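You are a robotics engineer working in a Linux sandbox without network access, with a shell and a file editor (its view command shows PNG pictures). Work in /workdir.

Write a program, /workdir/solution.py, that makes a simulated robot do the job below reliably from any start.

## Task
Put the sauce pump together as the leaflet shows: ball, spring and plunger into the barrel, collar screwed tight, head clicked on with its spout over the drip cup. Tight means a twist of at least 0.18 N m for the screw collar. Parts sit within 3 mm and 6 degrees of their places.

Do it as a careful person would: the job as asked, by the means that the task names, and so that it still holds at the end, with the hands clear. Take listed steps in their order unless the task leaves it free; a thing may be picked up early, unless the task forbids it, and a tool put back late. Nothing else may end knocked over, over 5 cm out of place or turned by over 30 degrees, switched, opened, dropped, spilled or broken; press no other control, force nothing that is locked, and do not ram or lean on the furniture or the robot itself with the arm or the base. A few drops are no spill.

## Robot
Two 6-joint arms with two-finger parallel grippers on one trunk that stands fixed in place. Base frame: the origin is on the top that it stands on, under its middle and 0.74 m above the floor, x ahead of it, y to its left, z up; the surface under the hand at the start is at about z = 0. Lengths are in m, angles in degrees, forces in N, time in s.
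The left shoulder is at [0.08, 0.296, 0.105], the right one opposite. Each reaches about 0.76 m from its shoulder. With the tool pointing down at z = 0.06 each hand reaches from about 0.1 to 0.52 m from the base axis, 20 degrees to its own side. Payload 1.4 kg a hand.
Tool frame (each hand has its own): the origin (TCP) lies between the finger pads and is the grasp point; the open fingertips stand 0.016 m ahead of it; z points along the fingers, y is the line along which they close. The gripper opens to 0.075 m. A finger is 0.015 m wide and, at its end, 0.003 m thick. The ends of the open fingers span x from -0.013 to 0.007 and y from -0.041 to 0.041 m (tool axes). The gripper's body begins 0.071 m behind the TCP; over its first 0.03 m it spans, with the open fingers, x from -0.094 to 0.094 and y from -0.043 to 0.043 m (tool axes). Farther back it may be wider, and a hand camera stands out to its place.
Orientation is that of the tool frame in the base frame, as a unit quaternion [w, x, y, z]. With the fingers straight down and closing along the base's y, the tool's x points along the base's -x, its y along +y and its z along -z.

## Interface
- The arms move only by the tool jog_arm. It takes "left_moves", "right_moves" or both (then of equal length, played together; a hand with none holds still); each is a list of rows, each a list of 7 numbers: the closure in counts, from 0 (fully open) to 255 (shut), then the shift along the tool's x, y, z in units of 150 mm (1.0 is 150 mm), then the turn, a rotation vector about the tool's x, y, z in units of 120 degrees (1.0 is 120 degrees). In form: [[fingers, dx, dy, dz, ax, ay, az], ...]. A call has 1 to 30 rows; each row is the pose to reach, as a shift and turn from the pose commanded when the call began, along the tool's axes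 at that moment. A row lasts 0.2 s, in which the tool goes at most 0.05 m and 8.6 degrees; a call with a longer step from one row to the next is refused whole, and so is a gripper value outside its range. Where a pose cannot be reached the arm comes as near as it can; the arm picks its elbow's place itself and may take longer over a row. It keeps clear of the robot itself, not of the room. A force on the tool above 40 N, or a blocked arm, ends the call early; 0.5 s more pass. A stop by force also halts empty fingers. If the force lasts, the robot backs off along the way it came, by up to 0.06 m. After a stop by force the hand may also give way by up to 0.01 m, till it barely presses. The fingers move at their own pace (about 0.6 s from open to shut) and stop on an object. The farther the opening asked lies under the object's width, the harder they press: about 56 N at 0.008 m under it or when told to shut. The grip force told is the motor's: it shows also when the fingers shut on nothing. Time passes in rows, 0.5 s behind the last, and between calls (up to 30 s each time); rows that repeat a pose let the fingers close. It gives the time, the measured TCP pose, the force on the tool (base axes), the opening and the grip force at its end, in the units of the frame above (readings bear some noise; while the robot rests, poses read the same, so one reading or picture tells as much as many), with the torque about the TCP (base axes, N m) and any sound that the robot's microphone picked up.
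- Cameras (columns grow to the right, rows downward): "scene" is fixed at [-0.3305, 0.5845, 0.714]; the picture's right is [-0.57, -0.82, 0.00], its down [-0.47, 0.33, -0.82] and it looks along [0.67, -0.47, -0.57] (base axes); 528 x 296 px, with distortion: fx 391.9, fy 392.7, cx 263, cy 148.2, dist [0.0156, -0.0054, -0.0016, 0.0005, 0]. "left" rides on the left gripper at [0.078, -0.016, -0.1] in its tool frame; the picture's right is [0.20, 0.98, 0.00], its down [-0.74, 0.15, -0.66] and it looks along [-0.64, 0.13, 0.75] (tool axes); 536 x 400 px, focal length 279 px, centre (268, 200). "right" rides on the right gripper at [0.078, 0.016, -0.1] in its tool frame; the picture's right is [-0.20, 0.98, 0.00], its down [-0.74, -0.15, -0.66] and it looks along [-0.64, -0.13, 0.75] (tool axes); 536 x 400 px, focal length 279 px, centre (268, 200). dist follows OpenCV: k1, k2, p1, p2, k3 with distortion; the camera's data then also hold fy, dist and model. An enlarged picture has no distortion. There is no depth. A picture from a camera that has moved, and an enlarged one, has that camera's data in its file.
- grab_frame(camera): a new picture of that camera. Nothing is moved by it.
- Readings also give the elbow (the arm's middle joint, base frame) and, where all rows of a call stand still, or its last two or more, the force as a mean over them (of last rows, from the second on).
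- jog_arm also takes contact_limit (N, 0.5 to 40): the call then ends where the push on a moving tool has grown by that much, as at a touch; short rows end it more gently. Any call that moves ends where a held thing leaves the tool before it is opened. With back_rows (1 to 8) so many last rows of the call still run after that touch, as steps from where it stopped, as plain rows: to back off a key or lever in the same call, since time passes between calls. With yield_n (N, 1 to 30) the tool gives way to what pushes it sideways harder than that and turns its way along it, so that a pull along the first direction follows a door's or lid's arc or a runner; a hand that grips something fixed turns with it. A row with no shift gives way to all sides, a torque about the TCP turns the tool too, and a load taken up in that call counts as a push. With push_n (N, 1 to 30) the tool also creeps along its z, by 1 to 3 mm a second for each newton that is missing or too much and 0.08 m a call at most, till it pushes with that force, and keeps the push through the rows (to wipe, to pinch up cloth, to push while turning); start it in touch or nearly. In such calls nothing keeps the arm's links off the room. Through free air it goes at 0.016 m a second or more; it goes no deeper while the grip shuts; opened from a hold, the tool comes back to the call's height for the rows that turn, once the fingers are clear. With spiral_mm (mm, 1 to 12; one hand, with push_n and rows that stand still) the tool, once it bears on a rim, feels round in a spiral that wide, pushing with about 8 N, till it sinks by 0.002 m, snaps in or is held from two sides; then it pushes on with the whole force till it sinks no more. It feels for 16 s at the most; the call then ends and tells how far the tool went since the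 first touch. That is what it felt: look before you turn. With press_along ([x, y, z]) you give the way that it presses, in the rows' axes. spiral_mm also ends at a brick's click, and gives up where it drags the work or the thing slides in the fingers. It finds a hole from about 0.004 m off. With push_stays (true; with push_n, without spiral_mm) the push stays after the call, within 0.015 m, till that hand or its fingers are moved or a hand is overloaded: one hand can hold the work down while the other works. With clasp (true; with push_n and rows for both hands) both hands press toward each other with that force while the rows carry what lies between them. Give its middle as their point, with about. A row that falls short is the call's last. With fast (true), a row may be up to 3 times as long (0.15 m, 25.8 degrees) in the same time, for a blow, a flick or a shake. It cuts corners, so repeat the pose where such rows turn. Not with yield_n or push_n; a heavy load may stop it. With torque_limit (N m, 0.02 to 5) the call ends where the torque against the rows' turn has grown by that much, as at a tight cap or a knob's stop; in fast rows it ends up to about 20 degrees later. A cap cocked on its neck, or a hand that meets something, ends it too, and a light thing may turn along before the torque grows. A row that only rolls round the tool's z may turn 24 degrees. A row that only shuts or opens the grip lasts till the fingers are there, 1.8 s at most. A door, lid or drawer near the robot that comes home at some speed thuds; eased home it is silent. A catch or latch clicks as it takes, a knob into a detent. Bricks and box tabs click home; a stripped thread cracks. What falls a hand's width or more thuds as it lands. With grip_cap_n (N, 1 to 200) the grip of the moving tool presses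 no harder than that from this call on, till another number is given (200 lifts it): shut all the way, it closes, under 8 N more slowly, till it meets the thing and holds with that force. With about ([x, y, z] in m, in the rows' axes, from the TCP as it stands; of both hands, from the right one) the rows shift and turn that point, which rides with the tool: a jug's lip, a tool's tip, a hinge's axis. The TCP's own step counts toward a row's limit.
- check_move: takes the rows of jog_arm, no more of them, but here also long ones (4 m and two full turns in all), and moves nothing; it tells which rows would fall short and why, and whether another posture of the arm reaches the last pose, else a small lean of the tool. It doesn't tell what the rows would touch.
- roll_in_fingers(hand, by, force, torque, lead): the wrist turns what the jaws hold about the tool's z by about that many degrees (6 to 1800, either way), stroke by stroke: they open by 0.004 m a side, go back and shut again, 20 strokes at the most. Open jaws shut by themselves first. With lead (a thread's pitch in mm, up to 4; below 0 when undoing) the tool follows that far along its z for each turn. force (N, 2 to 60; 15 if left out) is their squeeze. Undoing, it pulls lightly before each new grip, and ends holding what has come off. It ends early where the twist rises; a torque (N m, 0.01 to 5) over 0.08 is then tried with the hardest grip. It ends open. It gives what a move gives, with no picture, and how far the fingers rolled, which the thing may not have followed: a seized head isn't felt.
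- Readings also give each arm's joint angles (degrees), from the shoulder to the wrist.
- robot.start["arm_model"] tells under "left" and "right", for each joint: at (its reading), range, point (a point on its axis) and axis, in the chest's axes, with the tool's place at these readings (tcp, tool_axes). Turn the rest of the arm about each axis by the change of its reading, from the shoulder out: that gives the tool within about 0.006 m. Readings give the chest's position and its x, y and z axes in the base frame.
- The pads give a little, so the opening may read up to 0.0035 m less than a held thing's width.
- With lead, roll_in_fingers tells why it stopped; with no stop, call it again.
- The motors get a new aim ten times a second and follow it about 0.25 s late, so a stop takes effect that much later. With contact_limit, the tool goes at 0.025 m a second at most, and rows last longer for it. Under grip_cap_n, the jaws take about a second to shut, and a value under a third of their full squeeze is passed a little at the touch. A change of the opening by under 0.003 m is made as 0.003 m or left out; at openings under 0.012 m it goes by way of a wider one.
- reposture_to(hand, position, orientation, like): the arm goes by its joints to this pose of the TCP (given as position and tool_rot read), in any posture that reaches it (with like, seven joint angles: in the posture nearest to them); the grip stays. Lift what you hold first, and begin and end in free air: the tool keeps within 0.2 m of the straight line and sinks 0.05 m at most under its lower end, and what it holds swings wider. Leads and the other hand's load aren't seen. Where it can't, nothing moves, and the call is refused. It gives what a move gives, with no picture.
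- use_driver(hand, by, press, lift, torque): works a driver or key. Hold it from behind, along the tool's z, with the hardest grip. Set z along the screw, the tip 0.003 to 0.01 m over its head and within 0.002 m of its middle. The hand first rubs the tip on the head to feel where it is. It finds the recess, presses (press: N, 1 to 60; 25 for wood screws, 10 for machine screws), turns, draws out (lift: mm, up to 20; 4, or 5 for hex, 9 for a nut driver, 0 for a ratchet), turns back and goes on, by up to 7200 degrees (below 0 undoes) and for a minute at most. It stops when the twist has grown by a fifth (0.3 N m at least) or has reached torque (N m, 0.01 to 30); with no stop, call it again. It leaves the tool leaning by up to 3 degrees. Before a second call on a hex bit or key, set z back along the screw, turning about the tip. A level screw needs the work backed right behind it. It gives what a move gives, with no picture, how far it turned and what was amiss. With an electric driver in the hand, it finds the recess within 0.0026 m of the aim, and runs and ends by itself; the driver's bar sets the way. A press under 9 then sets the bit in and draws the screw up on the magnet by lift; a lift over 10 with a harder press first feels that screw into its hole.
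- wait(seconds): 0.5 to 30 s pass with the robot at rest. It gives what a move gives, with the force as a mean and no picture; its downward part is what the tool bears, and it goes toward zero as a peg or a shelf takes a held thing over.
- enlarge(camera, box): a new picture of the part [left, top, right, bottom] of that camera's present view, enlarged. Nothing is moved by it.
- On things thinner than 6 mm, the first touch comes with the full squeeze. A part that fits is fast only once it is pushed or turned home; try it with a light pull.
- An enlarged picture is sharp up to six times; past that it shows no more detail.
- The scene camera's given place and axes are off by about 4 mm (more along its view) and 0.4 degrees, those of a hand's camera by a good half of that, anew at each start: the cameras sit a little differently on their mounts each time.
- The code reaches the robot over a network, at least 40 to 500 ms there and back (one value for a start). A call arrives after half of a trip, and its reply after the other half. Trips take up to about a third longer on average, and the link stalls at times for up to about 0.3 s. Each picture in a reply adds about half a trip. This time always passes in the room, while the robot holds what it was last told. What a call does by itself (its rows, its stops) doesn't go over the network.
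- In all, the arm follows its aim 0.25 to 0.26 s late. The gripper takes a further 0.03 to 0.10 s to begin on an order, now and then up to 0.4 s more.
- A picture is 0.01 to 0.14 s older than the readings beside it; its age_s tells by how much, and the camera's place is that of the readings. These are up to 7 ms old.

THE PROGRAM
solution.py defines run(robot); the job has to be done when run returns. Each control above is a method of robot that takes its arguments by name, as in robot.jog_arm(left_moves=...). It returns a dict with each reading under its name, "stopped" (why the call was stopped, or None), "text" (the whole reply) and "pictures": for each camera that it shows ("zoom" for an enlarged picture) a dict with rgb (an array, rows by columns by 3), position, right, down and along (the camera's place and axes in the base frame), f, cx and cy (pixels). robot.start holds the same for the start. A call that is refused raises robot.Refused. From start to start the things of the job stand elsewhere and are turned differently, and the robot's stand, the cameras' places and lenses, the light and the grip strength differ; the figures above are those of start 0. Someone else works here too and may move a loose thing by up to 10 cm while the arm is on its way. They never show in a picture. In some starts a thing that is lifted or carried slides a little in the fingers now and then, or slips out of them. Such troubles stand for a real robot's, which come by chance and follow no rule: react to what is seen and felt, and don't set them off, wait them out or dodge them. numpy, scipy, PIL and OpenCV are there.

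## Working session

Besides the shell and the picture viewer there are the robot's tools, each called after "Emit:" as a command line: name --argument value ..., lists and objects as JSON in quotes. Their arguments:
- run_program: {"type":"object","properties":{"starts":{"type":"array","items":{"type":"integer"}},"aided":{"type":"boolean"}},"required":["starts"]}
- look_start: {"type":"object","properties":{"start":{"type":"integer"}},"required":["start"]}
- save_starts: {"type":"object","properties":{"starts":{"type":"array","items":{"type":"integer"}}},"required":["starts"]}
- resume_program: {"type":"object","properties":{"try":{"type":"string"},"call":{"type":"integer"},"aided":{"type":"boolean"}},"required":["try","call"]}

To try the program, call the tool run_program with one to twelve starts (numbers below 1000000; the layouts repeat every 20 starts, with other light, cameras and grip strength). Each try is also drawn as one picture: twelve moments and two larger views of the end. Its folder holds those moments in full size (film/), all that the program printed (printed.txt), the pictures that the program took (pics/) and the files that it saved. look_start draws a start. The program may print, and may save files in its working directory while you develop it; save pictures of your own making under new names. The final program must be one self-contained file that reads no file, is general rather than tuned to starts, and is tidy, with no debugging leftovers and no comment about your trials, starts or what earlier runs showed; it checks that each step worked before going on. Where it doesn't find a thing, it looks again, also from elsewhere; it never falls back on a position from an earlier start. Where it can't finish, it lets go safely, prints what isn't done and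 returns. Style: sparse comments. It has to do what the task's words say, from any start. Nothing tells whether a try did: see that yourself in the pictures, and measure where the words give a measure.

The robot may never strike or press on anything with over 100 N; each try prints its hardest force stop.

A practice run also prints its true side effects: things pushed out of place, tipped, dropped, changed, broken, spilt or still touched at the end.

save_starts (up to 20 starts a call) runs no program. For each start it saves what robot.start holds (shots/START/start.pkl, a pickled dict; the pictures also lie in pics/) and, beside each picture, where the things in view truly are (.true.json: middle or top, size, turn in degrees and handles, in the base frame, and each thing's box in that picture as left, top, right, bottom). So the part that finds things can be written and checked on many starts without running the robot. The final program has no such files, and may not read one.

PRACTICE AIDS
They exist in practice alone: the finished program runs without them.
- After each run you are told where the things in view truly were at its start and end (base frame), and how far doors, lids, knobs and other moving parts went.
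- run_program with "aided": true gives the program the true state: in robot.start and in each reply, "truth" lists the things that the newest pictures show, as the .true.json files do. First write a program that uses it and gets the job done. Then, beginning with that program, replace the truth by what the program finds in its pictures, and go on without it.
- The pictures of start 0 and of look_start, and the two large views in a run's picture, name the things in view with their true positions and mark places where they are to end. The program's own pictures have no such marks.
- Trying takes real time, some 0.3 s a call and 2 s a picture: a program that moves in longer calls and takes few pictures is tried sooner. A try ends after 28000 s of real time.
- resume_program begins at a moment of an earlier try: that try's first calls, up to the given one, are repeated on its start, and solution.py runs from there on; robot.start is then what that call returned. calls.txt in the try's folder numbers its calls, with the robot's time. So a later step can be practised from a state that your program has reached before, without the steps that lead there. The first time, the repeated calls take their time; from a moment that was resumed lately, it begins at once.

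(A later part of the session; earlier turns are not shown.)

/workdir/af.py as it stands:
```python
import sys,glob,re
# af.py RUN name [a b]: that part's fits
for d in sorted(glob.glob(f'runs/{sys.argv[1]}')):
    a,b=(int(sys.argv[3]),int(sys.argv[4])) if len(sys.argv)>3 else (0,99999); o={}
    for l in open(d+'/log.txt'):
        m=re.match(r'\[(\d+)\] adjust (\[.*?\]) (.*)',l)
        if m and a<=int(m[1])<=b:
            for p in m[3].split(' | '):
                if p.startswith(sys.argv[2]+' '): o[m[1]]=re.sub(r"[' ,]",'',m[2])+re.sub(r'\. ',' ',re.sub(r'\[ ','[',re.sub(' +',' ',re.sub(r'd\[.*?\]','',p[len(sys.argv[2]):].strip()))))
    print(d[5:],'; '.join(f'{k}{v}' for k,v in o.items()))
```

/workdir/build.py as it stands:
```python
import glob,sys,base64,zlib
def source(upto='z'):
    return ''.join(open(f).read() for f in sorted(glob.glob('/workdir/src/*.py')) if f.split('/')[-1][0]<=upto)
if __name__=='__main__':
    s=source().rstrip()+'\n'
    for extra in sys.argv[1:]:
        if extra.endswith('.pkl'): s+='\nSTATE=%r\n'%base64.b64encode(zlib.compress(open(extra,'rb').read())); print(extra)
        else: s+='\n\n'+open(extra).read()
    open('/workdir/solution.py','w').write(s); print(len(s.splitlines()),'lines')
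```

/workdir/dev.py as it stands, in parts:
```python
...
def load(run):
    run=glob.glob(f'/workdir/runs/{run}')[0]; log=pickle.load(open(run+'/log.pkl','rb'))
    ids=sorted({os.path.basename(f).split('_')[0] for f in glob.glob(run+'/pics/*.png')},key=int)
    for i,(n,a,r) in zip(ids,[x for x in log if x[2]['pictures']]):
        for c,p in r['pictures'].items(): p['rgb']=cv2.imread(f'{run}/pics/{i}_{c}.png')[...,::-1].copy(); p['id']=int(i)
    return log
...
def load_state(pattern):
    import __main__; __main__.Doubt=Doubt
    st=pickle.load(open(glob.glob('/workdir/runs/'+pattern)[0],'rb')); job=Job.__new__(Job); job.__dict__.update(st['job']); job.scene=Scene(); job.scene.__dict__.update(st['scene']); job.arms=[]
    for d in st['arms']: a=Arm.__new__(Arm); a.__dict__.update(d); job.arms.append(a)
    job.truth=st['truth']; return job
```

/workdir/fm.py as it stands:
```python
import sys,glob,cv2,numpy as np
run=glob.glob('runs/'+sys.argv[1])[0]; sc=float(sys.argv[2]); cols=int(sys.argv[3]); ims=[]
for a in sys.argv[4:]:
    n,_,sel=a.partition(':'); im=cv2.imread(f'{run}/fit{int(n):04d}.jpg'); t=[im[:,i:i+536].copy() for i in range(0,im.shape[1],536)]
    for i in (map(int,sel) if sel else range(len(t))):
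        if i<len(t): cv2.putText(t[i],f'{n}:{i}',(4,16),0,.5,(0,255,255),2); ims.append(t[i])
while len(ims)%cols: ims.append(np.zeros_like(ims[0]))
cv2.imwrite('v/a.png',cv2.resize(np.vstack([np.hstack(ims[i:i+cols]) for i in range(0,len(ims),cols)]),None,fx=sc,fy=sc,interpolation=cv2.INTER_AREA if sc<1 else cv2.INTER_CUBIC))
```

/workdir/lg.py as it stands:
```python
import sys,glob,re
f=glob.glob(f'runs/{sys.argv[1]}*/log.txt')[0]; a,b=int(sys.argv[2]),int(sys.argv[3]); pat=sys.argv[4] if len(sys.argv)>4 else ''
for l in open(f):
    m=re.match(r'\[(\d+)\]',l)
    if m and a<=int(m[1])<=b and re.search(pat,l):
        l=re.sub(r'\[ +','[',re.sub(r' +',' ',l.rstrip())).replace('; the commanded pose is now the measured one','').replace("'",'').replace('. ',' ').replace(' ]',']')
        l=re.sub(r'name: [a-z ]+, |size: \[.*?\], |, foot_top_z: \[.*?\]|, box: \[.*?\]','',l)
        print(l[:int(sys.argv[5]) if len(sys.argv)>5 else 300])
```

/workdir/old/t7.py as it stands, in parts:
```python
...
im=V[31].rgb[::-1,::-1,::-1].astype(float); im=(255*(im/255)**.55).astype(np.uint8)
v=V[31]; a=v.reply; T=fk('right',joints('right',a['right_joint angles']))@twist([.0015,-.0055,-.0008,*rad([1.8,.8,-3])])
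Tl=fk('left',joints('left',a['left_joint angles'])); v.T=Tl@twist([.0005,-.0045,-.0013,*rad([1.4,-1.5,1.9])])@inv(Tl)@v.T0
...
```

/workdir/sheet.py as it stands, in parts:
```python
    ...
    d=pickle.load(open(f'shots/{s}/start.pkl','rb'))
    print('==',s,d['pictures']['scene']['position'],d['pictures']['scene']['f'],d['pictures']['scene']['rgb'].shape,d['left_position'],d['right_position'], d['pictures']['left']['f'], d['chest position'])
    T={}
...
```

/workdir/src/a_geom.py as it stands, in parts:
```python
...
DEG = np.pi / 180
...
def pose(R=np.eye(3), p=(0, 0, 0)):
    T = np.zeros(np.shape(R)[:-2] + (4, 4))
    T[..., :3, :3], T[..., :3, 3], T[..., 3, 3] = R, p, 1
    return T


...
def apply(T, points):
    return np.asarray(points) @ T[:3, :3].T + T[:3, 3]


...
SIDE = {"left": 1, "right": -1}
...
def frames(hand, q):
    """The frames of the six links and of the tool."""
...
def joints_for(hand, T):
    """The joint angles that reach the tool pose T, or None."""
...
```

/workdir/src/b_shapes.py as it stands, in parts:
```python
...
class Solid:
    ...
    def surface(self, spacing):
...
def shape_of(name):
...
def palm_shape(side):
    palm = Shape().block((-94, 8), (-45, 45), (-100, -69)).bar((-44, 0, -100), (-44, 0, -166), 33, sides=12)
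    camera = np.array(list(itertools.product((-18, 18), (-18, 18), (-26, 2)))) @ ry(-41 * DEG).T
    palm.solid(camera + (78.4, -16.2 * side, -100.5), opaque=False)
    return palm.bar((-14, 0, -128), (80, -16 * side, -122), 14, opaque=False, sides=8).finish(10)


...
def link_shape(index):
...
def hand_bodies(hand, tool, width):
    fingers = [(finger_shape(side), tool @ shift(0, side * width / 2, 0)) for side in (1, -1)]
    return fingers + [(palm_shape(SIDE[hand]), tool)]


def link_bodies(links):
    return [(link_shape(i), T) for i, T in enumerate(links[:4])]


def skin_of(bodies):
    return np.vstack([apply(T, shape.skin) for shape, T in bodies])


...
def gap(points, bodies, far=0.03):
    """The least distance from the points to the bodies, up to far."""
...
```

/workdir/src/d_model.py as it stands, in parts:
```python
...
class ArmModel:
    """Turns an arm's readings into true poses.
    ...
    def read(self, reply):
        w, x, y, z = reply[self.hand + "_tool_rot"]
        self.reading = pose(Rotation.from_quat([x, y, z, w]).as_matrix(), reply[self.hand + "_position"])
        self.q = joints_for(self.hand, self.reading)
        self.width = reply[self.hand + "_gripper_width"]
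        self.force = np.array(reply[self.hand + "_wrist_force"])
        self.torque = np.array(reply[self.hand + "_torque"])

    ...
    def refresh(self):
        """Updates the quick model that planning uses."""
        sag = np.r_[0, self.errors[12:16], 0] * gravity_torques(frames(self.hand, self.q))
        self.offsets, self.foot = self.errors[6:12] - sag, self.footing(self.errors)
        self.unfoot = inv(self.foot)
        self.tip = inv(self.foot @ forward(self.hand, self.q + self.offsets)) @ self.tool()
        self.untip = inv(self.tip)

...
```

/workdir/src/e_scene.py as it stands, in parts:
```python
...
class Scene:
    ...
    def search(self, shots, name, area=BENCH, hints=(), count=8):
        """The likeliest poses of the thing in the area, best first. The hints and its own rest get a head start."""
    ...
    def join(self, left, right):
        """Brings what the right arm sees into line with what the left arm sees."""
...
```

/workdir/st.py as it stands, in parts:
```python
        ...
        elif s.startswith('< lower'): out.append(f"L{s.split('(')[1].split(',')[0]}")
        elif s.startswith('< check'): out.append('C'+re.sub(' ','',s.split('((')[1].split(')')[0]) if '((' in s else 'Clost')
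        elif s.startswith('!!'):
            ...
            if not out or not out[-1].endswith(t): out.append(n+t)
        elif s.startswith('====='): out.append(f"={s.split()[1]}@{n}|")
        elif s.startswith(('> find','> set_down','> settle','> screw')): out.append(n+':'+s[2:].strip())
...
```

```bash
cd /workdir && sed -i "s/out.append('C'+re.sub(' ','',s.split('((')\[1\].split(')')\[0\]) if/out.append('C'+'\/'.join('%.0f'%float(x) for x in s.split('(([')[1].split(']')[0].split(',')) if/; s/=\(.\){s.split()\[1\]}@{n}|/=&/" st.py && sed -i 's/out.append(f"={s.split()\[1\]}@{n}|")/out.append(f"={s.split()[1]}|")/' st.py; python3 st.py '021*' | sed 's/♪thud//g; s/; the commanded pose is now the measured one//g; s/arm was stopped: stopped in row//g' | grep .
```

```text
021_start1 46:+barrel~3 53:+spring~5 59:+ball~4 =survey| 70:Gr20 L0.6 C0/0/0/0 =lid| 115:Gl52 L5.2 C1/-0/0/0 =barrel| 180:Gr20 L117.4  C0/-0/0/0 =ball| 223:Gr90 224!the right  7 (right hand): the held thing left the tool 225:find spring 234:+spring~3 245:Gr90 L104.1 L79.8 C4/2/1/0 =spring| 313:Gl38 L-0.8 C1/-1/0/0 =plunger| 364:Gr38 L9.1 C0/9/0/0 409:screw C1/-0/0/0 =collar| 506:Gr32 L4.0 C1/-0/1/0 =ring| 555:Gr32 L8.5 ♪snap C0/-1/0/0 =head| 603:Gr5 604:set_down 625!the fingers do not hold the cup 626:find cup 636:+cup~2 647:Gr38 L-0.4 C2/0/0/0 =cup| 
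021_start10 46:+barrel~2 53:+spring~3 60:+ball~4 =survey| 71:Gl12 L2.6 C1/2/2/1 =lid| 126:Gl38 L3.9 C1/-0/0/0 =barrel| 189:Gl20 L113.7  C1/-1/0/0 =ball| 229:Gl20 L74.2 C0/-0/0/0 =spring| 276:Gl32 L-0.3 C0/-1/0/0 =plunger| 327:Gr45 L8.0 C1/9/0/0 386:screw C2/-0/0/0 =collar| 480:Gl32 L6.5 C0/-1/2/0 =ring| 530:Gl32 L10.2 ♪snap C2/-1/0/0 =head| 579:Gr38 L2.3 C2/0/2/0 =cup| 
021_start11 46:+barrel~2 53:+spring~5 59:+ball~5 =survey| 71:Gl12 L-0.4 C0/0/0/0 =lid| 137:Gl32 L0.8 C1/-0/0/0 =barrel| 201:Gr26 L115.5  C0/-0/0/0 =ball| 244:Gl32 L73.7 C0/1/0/0 =spring| 296:Gl32 L0.1 C0/-1/0/0 =plunger| 347:Gr38 L9.9 C1/9/0/0 392:screw C1/0/0/0 =collar| 488:Gr38 L7.4 C1/-1/1/0 =ring| 538:Gr5 539:set_down 561:Gr38 L10.2 ♪snap C0/-0/0/0 =head| 610:Gl38 L-0.9 C1/-0/1/0 =cup| 
021_start4 46:+barrel~1 52:+spring~4 58:+ball~4 =survey| 70:Gl12 L-2.0 C3/-2/0/0 =lid| 124:Gr32 L2.6 C1/-0/0/0 =barrel| 187:Gr20 L117.0  C0/-0/0/0 =ball| 239:Gr98 L74.1 C1/-1/0/0 =spring| 291:Gl32 L-0.4 C1/-2/0/0 =plunger| 342:Gr38 L8.6 C2/9/0/0 387:screw C2/-0/0/0 =collar| 486:Gr32 L4.3 C0/-0/2/0 =ring| 537:Gr32 L9.6 ♪snap C0/-0/1/0 =head| 591!the cup is not where it was 591:find cup 601:+cup~3 611:Gr45 L0.6 C2/1/1/0 =cup| 
021_start5 46:+barrel~2 53:+spring~3 59:+ball~3 =survey| 71:Gl12 L-0.0 C1/-0/0/0 =lid| 116:Gl60 L1.7 C1/-0/0/0 =barrel| 179:Gr20 L116.5  C0/-0/0/0 =ball| 221:Gr26 L74.8 C1/-0/0/0 =spring| 272:Gl32 L-0.5 C0/-1/0/0 =plunger| 323:Gl38 L8.4 C0/9/0/0 369:screw C1/-0/0/0 =collar| 458!the ring is not where it was 458:find ring 468:+ring~1 478:Gr32 L5.8 C1/-1/2/0 =ring| 529:Gr5 530!the right  7 (right hand): the held thing left the tool 531:find head 542:-head~54 550:+head~58 561:Gl32 569!the head has shifted in the fingers 570:set_down 581:find head 595:+head~4 607:Gr5 608:set_down 631:Gl38 L9.3 ♪snap C0/-0/1/0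 =head| 681:Gr38 682!no clear way for the right arm 683:set_down 694:find cup 709:+cup~1 719:Gl38 720!no clear way for the left arm 721:set_down 731:find cup 746:+cup~2 756:Gl38 L0.4 C2/-0/1/0 =cup| 
021_start6 46:+barrel~1 53:+spring~3 59:+ball~4 =survey| 71:Gl20 L0.3 C0/0/0/0 =lid| 114:Gl70 L59.9 C1/0/1/0 =barrel| 164:Gr26 L115.8  C0/0/0/0 =ball| 206:Gr32 L74.4 C1/-0/0/0 =spring| 257:Gl32 L-0.6 C0/-1/0/0 =plunger| 309:Gr38 L8.9 C1/9/0/0 354:screw C1/-0/0/0 =collar| 453:Gr38 L5.6 C1/-0/2/0 =ring| 502:Gr38 L9.7 ♪snap C0/-1/1/0 =head| 550:Gl52 L-1.3 C1/-0/1/0 =cup| 
021_start7 46:+barrel~3 53:+spring~4 59:+ball~2 =survey| 70:Gr12 L0.1 C1/0/0/0 =lid| 116:Gl32 L1.9 C1/-0/0/0 =barrel| 180:Gr20 L116.1  C1/-0/0/0 =ball| 224:Gr26 L72.4 C1/-1/0/0 =spring| 274:Gl32 L-0.4 C1/-0/0/0 =plunger| 325:Gr38 L9.8 C0/9/0/0 371:screw C1/1/0/0 =collar| 467:Gr32 L6.6 C1/-1/2/0 =ring| 516:Gr38 L8.0 ♪snap C1/-1/0/0 =head| 574:Gl38 L-0.1 C1/0/0/0 =cup| 
021_start8 46:+barrel~3 53:+spring~2 59:+ball~3 =survey| 71:Gr12 L1.1 C1/1/0/0 =lid| 129:Gl60 L100.9 L101.7 L97.8 L101.0 228!the barrel does not go in 229:set_down 240:find barrel 255:+barrel~1 266:Gr45 L1.3 C0/-0/0/0 =barrel| 330:Gr20 L117.0  C0/-0/0/0 =ball| 373:Gr26 L74.9 C1/-1/1/0 =spring| 424:Gr45 L-0.2 C0/-1/0/0 =plunger| 475:Gr38 L9.2 C1/8/0/0 520:screw C2/-0/0/0 =collar| 617:Gr32 L3.4 C1/-0/2/0 =ring| 666:Gr32 L9.9 ♪snap C2/0/0/0 =head| 728:Gl52 L4.0 L4.3 L3.8 L4.3 841!the cup does not go in 842:set_down 852:find cup 867:+cup~2 878:Gl52 L-0.7 C2/0/1/0 =cup| 
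```

```bash
cd /workdir && python3 af.py 021_start11 head; python3 af.py 021_start7 head; grep -h '< \(check\|lower\) head' runs/021_start{11,7}/log.txt; python3 - <<'E'
import re,glob,numpy as np
v=np.array([[float(x) for x in re.search(r'(\S+)mm (\S+)deg',l).groups()] for f in glob.glob('/workdir/runs/021*/log.txt') for l in open(f) if '] register' in l])
print(len(v),np.percentile(v,[50,90,99,100],axis=0).round(2).T)
E
```

```text
021_start11 40[lllllllllrrrrrrrrr]s0.70/286 err[3.2 -1.1 3.5] tilt 2.5/3; 531[r]s0.80/387 err[2.4 0.3 2.1] tilt 3.6/3; 554[r]s0.85/418 err[3.4 -1.2 2.3] tilt 2.1/3; 569[rl]s0.88/677 err[3.5 -0.4 0.9] tilt 0.5/1; 578[rl]s0.86/671 err[3.2 -0.7 1.2] tilt 0.0/0; 598[lr]s0.82/774 err[3.1 -0.2 1.9] tilt 0.5/1; 617[lr]s0.16/26 err[1.3 -10.5 0.9] tilt 0.5/0; 626[lr]s0.27/31 err[1.5 -11.8 1 ] tilt 0.5/0; 640[lr]s0.22/27 err[1.6 -11.9 1 ] tilt 0.5/0
021_start7 40[lllllllllrrrrrrrrr]s0.65/453 err[-0.4 0.9 2.6] tilt 0.2/3; 509[r]s0.78/403 err[-1 0.7 0.9] tilt 3.0/3; 524[rl]s0.72/634 err[-0.6 5.3 0.8] tilt 0.5/1; 533[rl]s0.81/615 err[-1.8 0.3 1.6] tilt 1.5/1; 542[rl]s0.82/624 err[-1.1 0.4 2.1] tilt 0.3/1; 562[lr]s0.82/752 err[-1.4 0.5 2.2] tilt 0.5/1; 582[lr]s0.50/27 err[0.6 -2.8 0.2] tilt 0.5/1; 591[lr]s0.43/29 err[-1.8 -1.7 1 ] tilt 0.5/0; 600[lr]s0.53/30 err[-2.3 -1.7 0.9] tilt 0.5/0; 614[lr]s0.53/30 err[-2.4 -1.5 0.9] tilt 0.5/0
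[585] < lower head ('10.2', 'head[0.311, 0.024, 0.222]y-93.0t2')
[598] < check head (array([ 0. , -0.5,  0.5,  0.1]), 'head[0.31, 0.023, 0.212]y-93.0t1')
[549] < lower head ('8.0', 'head[0.221, -0.011, 0.223]y87.0t2')
[562] < check head (array([ 1. , -1. ,  0.5,  0. ]), 'head[0.221, -0.011, 0.212]y87.0t1')
679 [[1.3  3.2  5.92 9.6 ]
 [0.27 0.66 1.38 2.46]]
```

```bash
cd /workdir && python3 fm.py 021_start11 1 4 617:02 626:02 && cp v/a.png v/b.png && ls runs/021_start8/fit0[17]* | xargs -n1 basename | tr -d 'fit.jpg' | tr '\n' ' '; python3 af.py 021_start8 barrel 100 230; python3 af.py 021_start8 cup 700 860;  python3 lg.py 021_start11 610 618 ' at |register' 120
```

```text
0100 0115 0122 0137 0146 0163 0179 0192 0716 0721 0735 0744 0763 0779 0792 021_start8 122[l]s0.83/244 err[1.5 1.1 3.2] tilt 87.3/88; 137[lr]s0.78/329 err[0.4 -0.1 1.4] tilt 1.1/1; 146[lr]s0.75/329 err[-0.8 -0.3 1.7] tilt 0.4/1; 163[lr]s0.75/337 err[-2.4 -1 2.4] tilt 0.2/0; 179[lr]s0.74/335 err[-1.5 -0.5 1.7] tilt 1.2/1; 192[lr]s0.77/335 err[-1.2 0.5 1.9] tilt 0.3/0; 209[lr]s0.79/335 err[-1.9 -0.7 2.1] tilt 1.8/2; 222[lr]s0.75/337 err[-1.9 -1.2 2.2] tilt 0.7/1
021_start8 721[l]s0.83/324 err[0.2 1 0.6] tilt 0.4/0; 735[lr]s0.88/352 err[1 -0.5 0.6] tilt 0.7/1; 744[lr]s0.83/325 err[0.6 -0.9 1.2] tilt 0.4/1; 763[lr]s0.82/334 err[0.7 -0.5 1 ] tilt 0.6/0; 779[lr]s0.83/331 err[0.3 -0.4 0.9] tilt 0.5/0; 792[lr]s0.82/330 err[0.8 0.1 0.5] tilt 0.6/1; 805[lr]s0.84/332 err[0.7 -0.3 0.7] tilt 0.4/1; 821[lr]s0.84/330 err[0.9 -0.9 1.1] tilt 0.2/1; 834[lr]s0.83/328 err[0.5 0.2 0.4] tilt 0.6/1
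[610] l 2 at [236.4 -147.1 37.2] F [-0.7 2.1 0.5] M [-0.4 -0.5 0.3] w 51.3 g 10 {grip_cap_n: 12}
[611] l 12 at [236.1 -145.5 81.9] F [-0.2 0.3 -1.3] M [-0.6 -0.5 -0.4] w 51.3 g 10
[612] l 12 at [255.7 27.9 66.2] F [0.3 -1.9 0.5] M [0.6 0.4 -0.6] w 51.3 g 10
[613] r 15 at [230.8 -81.4 110] F [0.1 -0.5 0.4] M [-0.2 1.2 -0.3] w 75.0 g 0
[615] register l 3.4mm 0.91deg [-65 -5 38 25 26 -42.]
[617] register r 1.8mm 1.29deg [31 -35 62 11 43 -28.]
[618] l 1 at [253.3 27.3 64.2] F [0.3 -1 1.4] M [-0.1 0.4 -0.4] w 51.3 g 10
```

View /workdir/v/b.png

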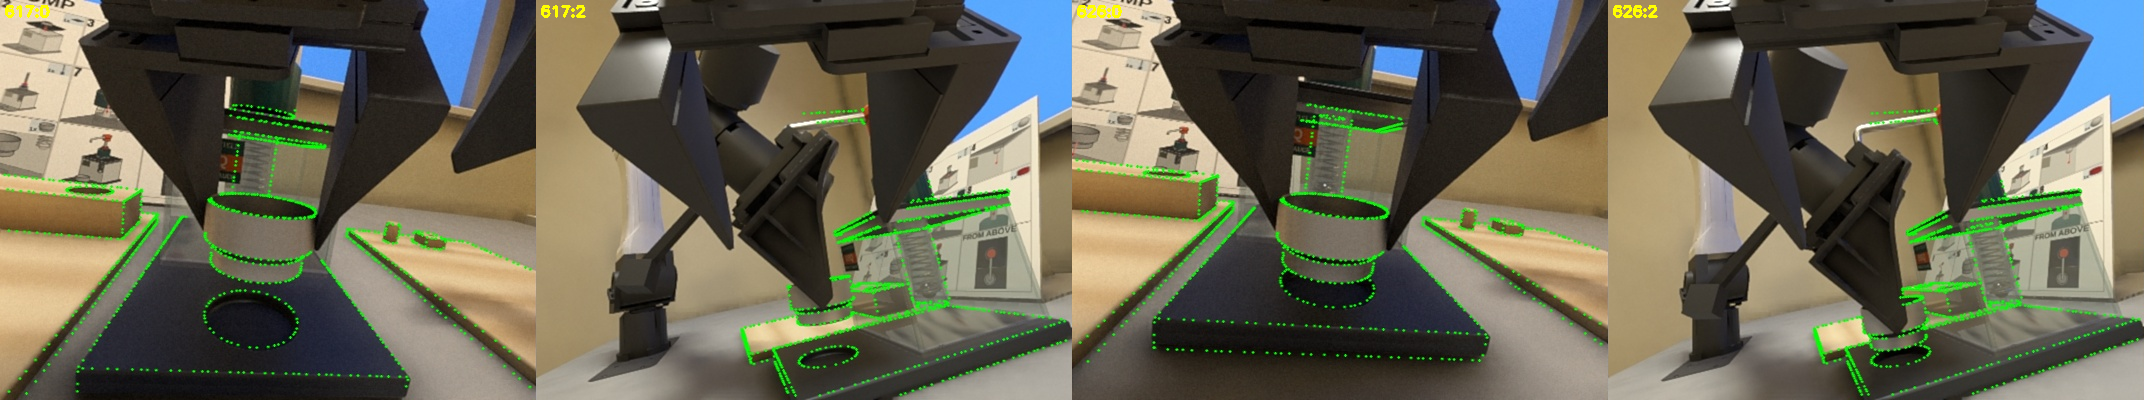

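```bash
cd /workdir && cat > mv.py <<'E'
import sys,glob,re
f=glob.glob(f'runs/{sys.argv[1]}*/log.txt')[0]; a,b=int(sys.argv[2]),int(sys.argv[3]); o=[]
for l in open(f):
    m=re.match(r'\[(\d+)\] (.*)',l)
    if not m or not a<=int(m[1])<=b: continue
    s=re.sub(r'\. ',' ',re.sub(r'\[ ','[',re.sub(' +',' ',m[2]))).replace(' ]',']').replace('.]',']')
    if re.match(r'[lr] \d+ at',s): o.append(m[1]+' '+re.sub(r' M \[.*?\]| at| g \d+|; the comm.*','',s))
    elif s.startswith(' miss'): o[-1]+=' m'+s[6:].split(']')[0]+']'
    elif s[0] in '<!': o.append(m[1]+' '+s[:110])
print('\n'.join(o))
E
python3 mv.py 021_start8 147 156; python3 mv.py 021_start8 745 757; python3 mv.py 021_start6 131 156 | tail -12
```

```text
147 l 1 [351.6 -54.3 257.6] F [0.7 -2.2 1.4] w 38.1  m[-1 -0.1 -0]
148 l 1 [350.1 -54.7 255.5] F [1.1 -0.7 0.7] w 38.1  m[0.5 0.2 0.1]
149 l 1 [351.1 -53.8 251.6] F [1.2 -2.4 1.5] w 38.1  m[-0.3 -1 -0.5]
150 l 1 [351.7 -53.9 250.5] F [0.9 -2.5 1.3] w 38.1  m[-1.2 -0.3 -2]
151 l 1 [351.4 -54.5 249.9] F [1.4 -1.8 1] w 38.1  m[-1.3 0.6 -3.9]
152 l 1 [350.9 -54.2 249.9] F [1.9 -1.4 2.2] w 38.1  m[-1 0.8 -6.4]
153 l 1 [348.7 -55.3 248.3] F [-1.3 0.8 0.7] w 38.1  m[0.8 2.5 -9.9]
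153 < lower barrel ('100.9', 'barrel[0.357, -0.06, 0.189]y-66.0t2')
154 l 2 [349.8 -54.1 248.3] F [0.2 0.5 0.3] w 38.1 
155 l 5 [352.6 -53.5 267.5] F [-2.5 2.4 -3.5] w 38.1 
156 l 1 [352.5 -54.3 262.1] F [1.6 -1.4 1.3] w 38.1 
745 l 1 [248.6 -49 37.8] F [0.4 1.6 0.3] w 51.6  m[0.5 -1.8 2.9]
746 l 1 [249.9 -52 40.6] F [-0.5 -0.8 0.2] w 51.6  m[-1 1.7 -2]
747 l 1 [249.4 -50.9 38.1] F [-0.1 0.5 1.2] w 51.6  m[-0.5 0.6 -1]
748 l 1 [248.9 -50.4 37.2] F [-0.4 -0.2 1.6] w 51.6  m[0 0 -1.1]
749 l 1 [248.6 -49.6 33.9] F [0.1 0.5 0.1] w 51.6  m[0.4 -0.8 0.2]
750 l 1 [248.6 -49.7 33.6] F [-1.5 3.2 5] w 51.6  m[0.4 -0.6 -2]
751 l 1 [248.9 -49.5 33.3] F [-3.5 7.9 5.3] w 51.6  m[0 -0.9 -4.2]
752 l 1 [248.6 -49.7 33.4] F [-3.5 5.7 6.7] w 51.6  m[0.4 -0.6 -6.8]
753 l 1 [248.6 -49.8 33.1] F [-5.6 9.3 10.7] w 51.6  m[0.4 -0.6 -11]
753 < lower cup ('4.0', 'cup[0.255, -0.056, 0.025]y-67.0t1')
754 l 2 [250.5 -48.5 30.2] F [0.7 -2.6 -3.3] w 51.6 
755 l 6 [249 -50.3 54.4] F [-0.1 -0.4 -2] w 51.6 
756 l 2 [248.1 -49.3 48.8] F [0.4 -0.9 1.2] w 51.6 
757 l 1 [249 -49.5 42.6] F [0.3 0.6 0.9] w 51.6  m[0 -1.1 2.6]
143 l 1 [337.8 21.6 213.3] F [0.9 -0.8 2.6] w 37.8  m[0.1 0.8 -7.2]
144 l 1 [338.9 22.5 209] F [0.7 0.7 1.9] w 37.8  m[-0.9 -0.2 -7.8]
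145 l 1 [337.2 21.7 205] F [1.6 -0.8 1.9] w 37.8  m[0.7 0.8 -8.9]
145 < lower barrel ('59.9', 'barrel[0.342, 0.018, 0.148]y-133.0t1')
146 l 2 [337.6 21.7 205.8] F [-0.3 -0.4 -0.8] w 37.8 
147 l 2 [337.7 21.7 206] F [-0.1 -0.7 -0.5] w 51.1 
148 l 5 [322.2 38.2 238.3] F [0.5 1.6 -2.2] w 51.1 
151 < check barrel (array([1.2, 0.3, 0.8, 0]), 'barrel[0.342, 0.017, 0.089]y-132.0t0')
152 l 16 [248.2 328.2 202.6] F [-1.1 -1.3 -1.4] w 51.1 
153 l 2 [247.5 329 202.7] F [0.7 -0.8 -0.6] w 74.9 
154 r 2 [333.3 -23.9 213.6] F [-1.2 -0.5 -1] w 21.1 
155 r 12 [400.3 -201.1 73.4] F [-0.6 -0.1 0.6] w 21.1 
```

```bash
cd /workdir && grep -h '< confirm' runs/021_start{5,4,1}/log.txt | sed 's/array//; s/  */ /g' | awk -F'[][]' '$2>100' | cut -c1-130; python3 af.py 021_start5 ring 0 470;  python3 af.py 021_start4 cup 0 610; python3 af.py 021_start5 head 0 640; python3 mv.py 021_start5 527 531; python3 mv.py 021_start1 220 225;  python3 mv.py 021_start1 621 626; python3 mv.py 021_start4 236 241
```

```text
[468] < confirm ring (True, ([ 338.4, -251.7, 6.6]), 'ring[0.338, -0.252, 0.006]y55.0t0')
[542] < confirm head (False, ([ 179.1, -207.6, 13.3]), 'head[0.222, -0.175, 0.016]y77.0t2')
[550] < confirm head (True, ([ 194. , -124.5, 16.8]), 'head[0.222, -0.175, 0.016]y77.0t2')
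[595] < confirm head (True, ([397.4, -11.6, 14.9]), 'head[0.4, -0.013, 0.013]y106.0t3')
[709] < confirm cup (True, ([251.6, -82.7, 23.5]), 'cup[0.252, -0.084, 0.024]y-177.0t0')
[746] < confirm cup (True, ([247.3, -85.7, 23.4]), 'cup[0.249, -0.086, 0.024]y172.0t0')
[601] < confirm cup (True, ([ 331.4, -243.6, 24.6]), 'cup[0.328, -0.244, 0.024]y-96.0t0')
[234] < confirm spring (True, ([ 463.9, -232.5, 12.2]), 'spring[0.464, -0.235, 0.011]y81.0t90')
[636] < confirm cup (True, ([ 249. , -190.4, 24.5]), 'cup[0.249, -0.192, 0.024]y127.0t0')
021_start5 40[lllllllllrrrrrrrrr]s0.78/152 err[-1.3 0.4 -0.8] tilt 32.5/30; 458[r]s0.09/172 err[69.2 19.3 5.2] tilt 32.7/0; 468[rr]s0.94/340 err[0.4 0.3 0.6] tilt 1.4/0
021_start4 40[lllllllllrrrrrrrrr]s0.53/176 err[2.5 -0.5 -0.8] tilt 1.0/0; 591[r]s0.27/306 err[-75.4 51.8 -0.4] tilt 6.0/0; 601[rr]s0.83/456 err[3.4 0.4 0.6] tilt 1.1/0; 604[r]s0.66/313 err[4.6 2.9 -0.3] tilt 1.1/0
021_start5 40[lllllllllrrrrrrrrr]s0.59/422 err[-2.3 0.4 2.7] tilt 4.3/2; 522[r]s0.78/421 err[-1.6 1.2 2.1] tilt 2.2/2; 542[rr]s0.53/816 err[-67.3 -28.1 0.7] tilt 2.6/2; 550[rl]s0.66/678 err[-28 50.5 0.8] tilt 1.5/2; 554[l]s0.70/395 err[-23 49 0.9] tilt 2.2/2; 569[lr]s0.48/665 err[-38.1 -46 0.3] tilt 0.7/1; 595[rl]s0.71/856 err[-2.6 1.4 1.9] tilt 3.1/3; 600[r]s0.80/398 err[-3.2 0.9 1.9] tilt 3.3/3; 624[l]s0.82/387 err[-1 -0.1 1.8] tilt 2.2/3; 639[lr]s0.84/712 err[0 0.9 1.1] tilt 1.2/1
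527 r 1 [177.7 -166.9 33.7] F [0.4 0.8 0.7] w 59.7  m[0.4 0.5 0.9]
528 r 1 [178 -166.2 32.3] F [0.9 -0.3 1.2] w 59.7  m[0.2 -0.2 -0.7]
529 r 2 [176.6 -167.2 30.6] F [0.3 0.6 0.6] w 36.0 {'grip_cap_n': 50} 
529 < grasp head ('right', 'cost 2.3 tilt 5')
530 r 12 [176.5 -166.8 56.5] F [1.3 1.2 -0.6] w 0.0 stopped in row 7 (right hand): the held thing left the tool
530 !! carry head the right arm was stopped: stopped in row 7 (right hand): the held thing left the tool; the comm
531 r 6 [176.6 -167.7 96.8] F [1.6 1.2 -0.4] w 0.0 
220 r 1 [357.6 20.3 170] F [2.5 1.6 0.7] w 12.8  m[0.2 0.6 1.5]
220 < lower ball ('115.5', 'ball[0.356, 0.02, 0.157]y-62.0t7')
221 r 2 [357.6 19.4 167.9] F [0.8 1.3 0.9] w 12.8 
222 r 2 [357.6 19.6 167.4] F [2.5 0.8 1.4] w 20.7 {'heard': 'thud'}
223 r 6 [348.9 10.1 206.7] F [-2.5 -2.8 -3] w 20.7 
224 r 13 [251.3 -327 206.6] F [1.3 0.6 1.5] w 20.7 
225 r 2 [250.1 -326.7 205.9] F [1.4 -0.3 0.4] w 74.6 
621 l 1 [250.7 24.5 50.6] F [1.2 -0.7 0.5] w 51.3  m[-0.2 1 -0.2]
622 l 1 [249.6 25.6 48.5] F [0 0.3 0.4] w 51.3  m[0.8 -0.2 -0.6]
236 r 1 [482.8 -399.9 26.9] F [1.3 -0.5 1.2] w 44.9  m[-0.6 0.6 -0.2]
237 r 1 [483 -400.3 24.5] F [1.2 0.2 0] w 44.9  m[-0.9 1 -1.8]
238 r 1 [483.6 -399.6 22.8] F [-0.4 0.3 1] w 44.9  m[-1.5 0.3 -3.2]
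239 r 2 [483.1 -399.5 21.9] F [-0.2 0 1.7] w 22.3 {'grip_cap_n': 12} 
239 < grasp spring ('right', 'cost 4.0 tilt 98')
240 r 12 [483.2 -398.2 61.5] F [-3.2 0.6 -1.6] w 22.3 
```

```bash
cd /workdir && sed -i "s#f=glob.glob(f'runs/{sys.argv\[1\]}\*/log.txt')\[0\]#f=sorted(glob.glob(f'runs/{sys.argv[1]}*/log.txt'),key=len)[0]#" lg.py mv.py && python3 mv.py 021_start1 603 604;  python3 mv.py 021_start1 609 614; python3 mv.py 021_start1 623 626; python3 af.py 021_start1 cup 0 640; cat > u29.py <<'E'
from dev import *
import re
def parts_gap(job,arm,q,w):
    L=arm.frames(q); hb=hand_bodies(arm.hand,L[-1],w); out=[]
    B=[('fing',skin_of(hb[:2]))]+[(n,apply(L[-1],s.surface(.004))) for n,s in zip(('rail','motor','cam','stalk'),hb[2][0].solids)]+[(f'link{i}',skin_of([b])) for i,b in enumerate(link_bodies(L)) if i]
    for n,P in B:
        g=[(gap(P,[(shape_of(k),T)]),k) for k,T in job.scene.poses.items() if k!='cup']+[(P[:,2].min(),'table')]; m=min(g)
        if m[0]<.02: out.append('%s-%s %.1f'%(n,m[1],m[0]*1000))
    return out
for run,n in (('021_start8',753),('021_start11',612),('021_start11',618),('021_start7',576),('021_start7',583)):
    j=load_state(run+'/state*_head.pkl'); log=pickle.load(open(f'runs/{run}/log.pkl','rb')); r=log[n][2]; a=j.arms[0 if 'left_moves' in log[n][1] else 1]; a.read(r); a.refresh()
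    print(run,n,a.hand,np.degrees(a.q).round(),parts_gap(j,a,a.q,a.width))
E
python3 u29.py; python3 fm.py 021_start8 1 2 763:02
```

```text
603 r 2 [190.6 -184.3 32.5] F [0.2 1.7 0.6] w 50.5 {'grip_cap_n': 12} 
603 < grasp cup ('right', 'cost 2.4 tilt 5')
604 r 12 [190.6 -184.4 77.1] F [-0.2 0.7 -2.7] w 50.5 
609 r 1 [249.9 -187.8 38.4] F [0.7 0.4 1.1] w 50.5  m[-1 -0.2 1]
610 r 1 [249.5 -188 37.2] F [-0.2 -0.4 2.7] w 50.5  m[-0.6 -0 -0.8]
611 r 1 [249.4 -187.7 36.8] F [-0.1 0.4 5.6] w 50.5  m[-0.5 -0.3 -3.3]
612 r 2 [249.5 -187.5 37.2] F [-0.4 0.9 0.4] w 50.5 
613 r 2 [249.5 -187.5 37.3] F [-1 0.1 -0.3] w 63.7 
614 r 6 [250.1 -186 81.4] F [0.1 0.2 -1.1] w 63.7 
623 r 1 [244 -191.8 71.4] F [-0.4 -0.3 0.3] w 73.6  m[-0.4 -2.3 -32.7]
624 r 1 [243.9 -191.8 71.3] F [0.4 -1.3 0.3] w 73.6  m[-0.3 -2.3 -35.6]
625 r 2 [243.9 -192.3 70.9] F [0.2 0.1 -0.4] w 0.0 {'grip_cap_n': 12} 
625 !! grasp cup the fingers do not hold the cup
625 !! carry cup the fingers do not hold the cup
626 r 6 [259.9 -183 194.4] F [-0.6 0.2 -1.8] w 0.0 
021_start1 40[lllllllllrrrrrrrrr]s0.67/222 err[0 1.2 0 ] tilt 24.7/24; 596[r]s0.82/235 err[0.9 0.9 0.4] tilt 24.9/24; 618[r]s0.83/288 err[0.3 1.2 0.8] tilt 0.2/0; 636[rr]s0.88/453 err[-0 1.6 0.5] tilt 1.2/0; 640[r]s0.71/294 err[1 1 0.3] tilt 0.8/0
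021_start8 753 left [-64.   5.  46. -11.  13. -12.] ['fing-jar 5.3', 'cam-table 11.6']
021_start11 612 left [-65.  -5.  38.  25.  26. -42.] ['rail-head 3.0', 'motor-head 5.5']
021_start11 618 left [-65.  -5.  38.  24.  27. -43.] ['rail-head 1.9', 'motor-head 7.7', 'link3-head 19.4']
021_start7 576 left [-49.  16. -10.  42.  -4.  45.] []
021_start7 583 left [-45.  36. -15.  85. -35. 113.] ['fing-lid 19.2', 'rail-head 3.9', 'motor-head 9.2']
```

View /workdir/v/a.png

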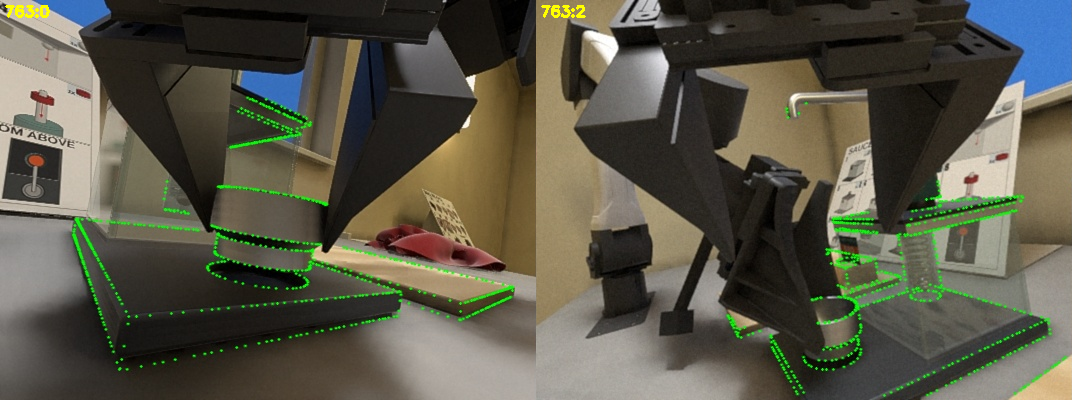

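```bash
cd /workdir && cat > u30.py <<'E'
from dev import *
log=pickle.load(open('runs/021_start8/log.pkl','rb'))
for n in (749,751,753):
    r=log[n][2]; a=ArmModel('left',log[0][2]); a.read(r); cam=(a.reading@a.stated_mount)[:3,3]-a.reading[:3,3]
    print(a.force,a.torque,'cam',cam,np.cross(cam-[0,0,.03],a.force))
log=pickle.load(open('runs/021_start1/log.pkl','rb'))
for n in range(615,625):
    r=log[n][2]
    if 'right_position' in r: print(n,r['right_position'],r['right_joint angles'],np.degrees(log[n][1]['aim']).round(),r['text'][:200].split('time:')[0].replace('\n',' '))
import collections,re
c=collections.Counter()
for f in glob.glob('runs/02*/log.pkl'):
    for n,a,r in pickle.load(open(f,'rb')):
        if n=='jog_arm' and 'text' in r: c[re.sub(r'[\d.]+','#',r['text'].split('time:')[0])[:230]]+=1
for k,v in c.most_common(12): print(v,repr(k))
print([k for k in r])
E
python3 u30.py
```

```text
[0.1 0.5 0.1] [ 0.01  0.04 -0.01] cam [-0.1   0.08  0.  ] [ 0.02  0.01 -0.06]
[-3.5  7.9  5.3] [-0.09 -0.13  0.  ] cam [-0.1   0.08  0.  ] [ 0.64  0.62 -0.5 ]
[-5.6  9.3 10.7] [-0.04 -0.05  0.03] cam [-0.1   0.08  0.  ] [ 1.12  1.21 -0.46]
615 [0.2452, -0.1901, 0.0734] [30.4, -40.9, 0.0, 148.4, 33.7, 90.5, 3.3] [ 31. -42.  59.  33.  -1.   2.] 
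616 [0.2454, -0.1905, 0.0734] [30.3, -40.9, 0.0, 148.4, 33.7, 90.5, 2.9] [ 31. -41.  59.  33.  -1.   3.] 
619 [0.2453, -0.1905, 0.0733] [30.3, -40.9, 0.0, 148.5, 33.7, 90.5, 2.9] [ 30. -42.  60.  32.  -1.   2.] 
620 [0.2453, -0.1905, 0.0733] [30.3, -40.9, 0.0, 148.5, 33.7, 90.5, 2.9] [ 31. -41.  63.  29.  -1.   2.] 
621 [0.2453, -0.1905, 0.0732] [30.3, -40.9, 0.0, 148.5, 33.7, 90.5, 2.9] [ 31. -41.  64.  27.  -1.   2.] 
622 [0.2453, -0.1905, 0.0732] [30.4, -40.9, 0.0, 148.5, 33.7, 90.5, 2.9] [ 30. -40.  69.  23.  -1.   1.] 
623 [0.2453, -0.1905, 0.0732] [30.4, -40.9, 0.0, 148.5, 33.7, 90.5, 2.9] [ 30. -40.  73.  18.  -1.   1.] 
624 [0.2452, -0.1905, 0.0731] [30.4, -40.9, 0.0, 148.5, 33.7, 90.5, 2.9] [ 30. -40.  78.  13.  -1.   0.] 
7949 ''
['stopped', 'text', 'time', 'left_position', 'left_tool_rot', 'left_wrist_force', 'left_torque', 'left_gripper_width', 'left_grip_force', 'left_joint angles', 'left_elbow', 'right_position', 'right_tool_rot', 'right_wrist_force', 'right_torque', 'right_gripper_width', 'right_grip_force', 'right_joint angles', 'right_elbow', "right joints allow a turn about the tool's z of", 'chest position', 'chest axes', 'truth', 'pictures']
```

```bash
cd /workdir && cat > u31.py <<'E'
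from dev import *
def gaps(hand,q,w=.05):
    L=frames(hand,q); palm=palm_shape(SIDE[hand]); out=[]
    for i in (2,3,1,0):
        P=apply(L[-1],SK[hand][i]); out+=[gap(P,[(link_shape(k),L[k])],.15)*1000 for k in (0,1)]
    return out
SK={h:[s.surface(.006) for s in palm_shape(SIDE[h]).solids] for h in SIDE}
rows=[]
for f in glob.glob('runs/02*/log.pkl'):
    log=pickle.load(open(f,'rb'))
    for i,(n,a,r) in enumerate(log):
        if n=='jog_arm' and 'aim' in a and not r.get('stopped'):
            h='left' if 'left_moves' in a else 'right'; J=r[h+'_joint angles']; w,x,y,z=r[h+'_tool_rot']
            q=joints_for(h,pose(Rotation.from_quat([x,y,z,w]).as_matrix(),r[h+'_position'])); e=np.degrees(a['aim']-q)
            if q[2]>45*DEG or abs(e[:3]).max()>2.5: rows.append((f[5:16],i,h[0],np.degrees(q),e,gaps(h,q),norm(r[h+'_wrist_force'])))
np.set_printoptions(precision=0)
print('cam-l0 cam-l1 stalk-l0 stalk-l1 motor.. rail..'); seen=set()
for r in sorted(rows,key=lambda r:min(r[5])):
    k=(r[0],r[1]//25)
    if k not in seen and len(seen)<12: seen.add(k); print(r[0],r[1],r[2],r[3],r[4],np.array(r[5]),'F%.0f'%r[6])
print('stalls'); seen=set()
for r in rows:
    k=(r[0],r[1]//25)
    if abs(r[4][:3]).max()>2.5 and r[6]<5 and k not in seen: seen.add(k); print(r[0],r[1],r[2],r[3],r[4],np.array(r[5]),'F%.0f'%r[6])
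E
python3 u31.py
```

```text
cam-l0 cam-l1 stalk-l0 stalk-l1 motor.. rail..
020_start3/ 54 r [ 35. -23.  41.  78.  -1. -16.] [ 2. -4.  5. -0.  1.  5.] [50. -5. 66. 23. 63. 91. 38. 58.] F2
020_start12 54 r [ 53. -23.  40.  77.   1. -10.] [ 3. -4.  5. -1.  1.  5.] [48. -4. 67. 22. 68. 96. 46. 65.] F2
021_start1/ 625 r [ 30. -41.  58.  34.  -1.   3.] [ -0.   1.  20. -21.  -0.  -3.] [  8.  18.  16.  20.  65. 104.  87.  85.] F0
021_start1/ 624 r [ 30. -41.  58.  34.  -1.   3.] [ -0.   1.  20. -21.  -0.  -3.] [  8.  18.  16.  20.  65. 104.  87.  85.] F1
021_start6/ 66 l [-20. -22.  47.  47.  -3.   6.] [ 0.  0.  0. -0.  0. -0.] [  8.  16.  25.  44. 100. 130. 103. 111.] F2
020_start9/ 77 l [-33. -28.  54.  52.   3. -23.] [ 0.  0.  0. -0.  0.  1.] [10. 26. 19. 38. 69. 89. 58. 58.] F3
020_start9/ 72 l [-33. -29.  50.  56.   2. -23.] [-0.  0.  0. -0.  0.  0.] [10. 31. 19. 43. 72. 97. 58. 66.] F1
021_start4/ 67 l [-55. -27.  52.  48.   1.  31.] [ 0.  0.  0. -1.  0. -0.] [ 11.  26.  23.  39.  79. 106.  70.  72.] F1
020_start9/ 567 r [ 64. -32.  59.  29.   7.  -6.] [-0.  0.  0. -1.  1. -0.] [ 15.  26.  22.  24.  80. 109. 101.  93.] F3
020_start12 548 r [  3. -39.  62.  39.  -9.  25.] [ 1.  0.  0. -0. -1.  1.] [15. 23. 21. 28. 50. 73. 58. 50.] F1
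020_start12 552 r [  3. -40.  55.  48.  -9.  25.] [ 0.  0. -1.  1. -0.  0.] [15. 26. 21. 39. 63. 95. 58. 67.] F2
021_start11 69 l [-36. -17.  46.  46.  -2.   1.] [-0.  1.  0.  0.  0. -0.] [ 16.  23.  36.  49. 111. 137. 112. 117.] F1
stalls
020_start12 54 r [ 53. -23.  40.  77.   1. -10.] [ 3. -4.  5. -1.  1.  5.] [48. -4. 67. 22. 68. 96. 46. 65.] F2
020_start3/ 54 r [ 35. -23.  41.  78.  -1. -16.] [ 2. -4.  5. -0.  1.  5.] [50. -5. 66. 23. 63. 91. 38. 58.] F2
021_start10 583 l [-29. -56.  29.  84. -13.  21.] [-3.  1.  1. -0.  1. -2.] [ 73.  19.  97.  48. 144. 124. 106.  97.] F2
021_start1/ 620 r [ 30. -41.  58.  34.  -0.   3.] [ 0. -0.  5. -5. -1. -1.] [  8.  18.  16.  20.  65. 104.  87.  85.] F2
021_start1/ 625 r [ 30. -41.  58.  34.  -1.   3.] [ -0.   1.  20. -21.  -0.  -3.] [  8.  18.  16.  20.  65. 104.  87.  85.] F0
020_start2/ 1238 r [ 60.  26. -48.  75. -18.  25.] [-0.  0.  3. -2. -0. -1.] [150. 149. 150. 150. 150. 150. 150. 150.] F2
```

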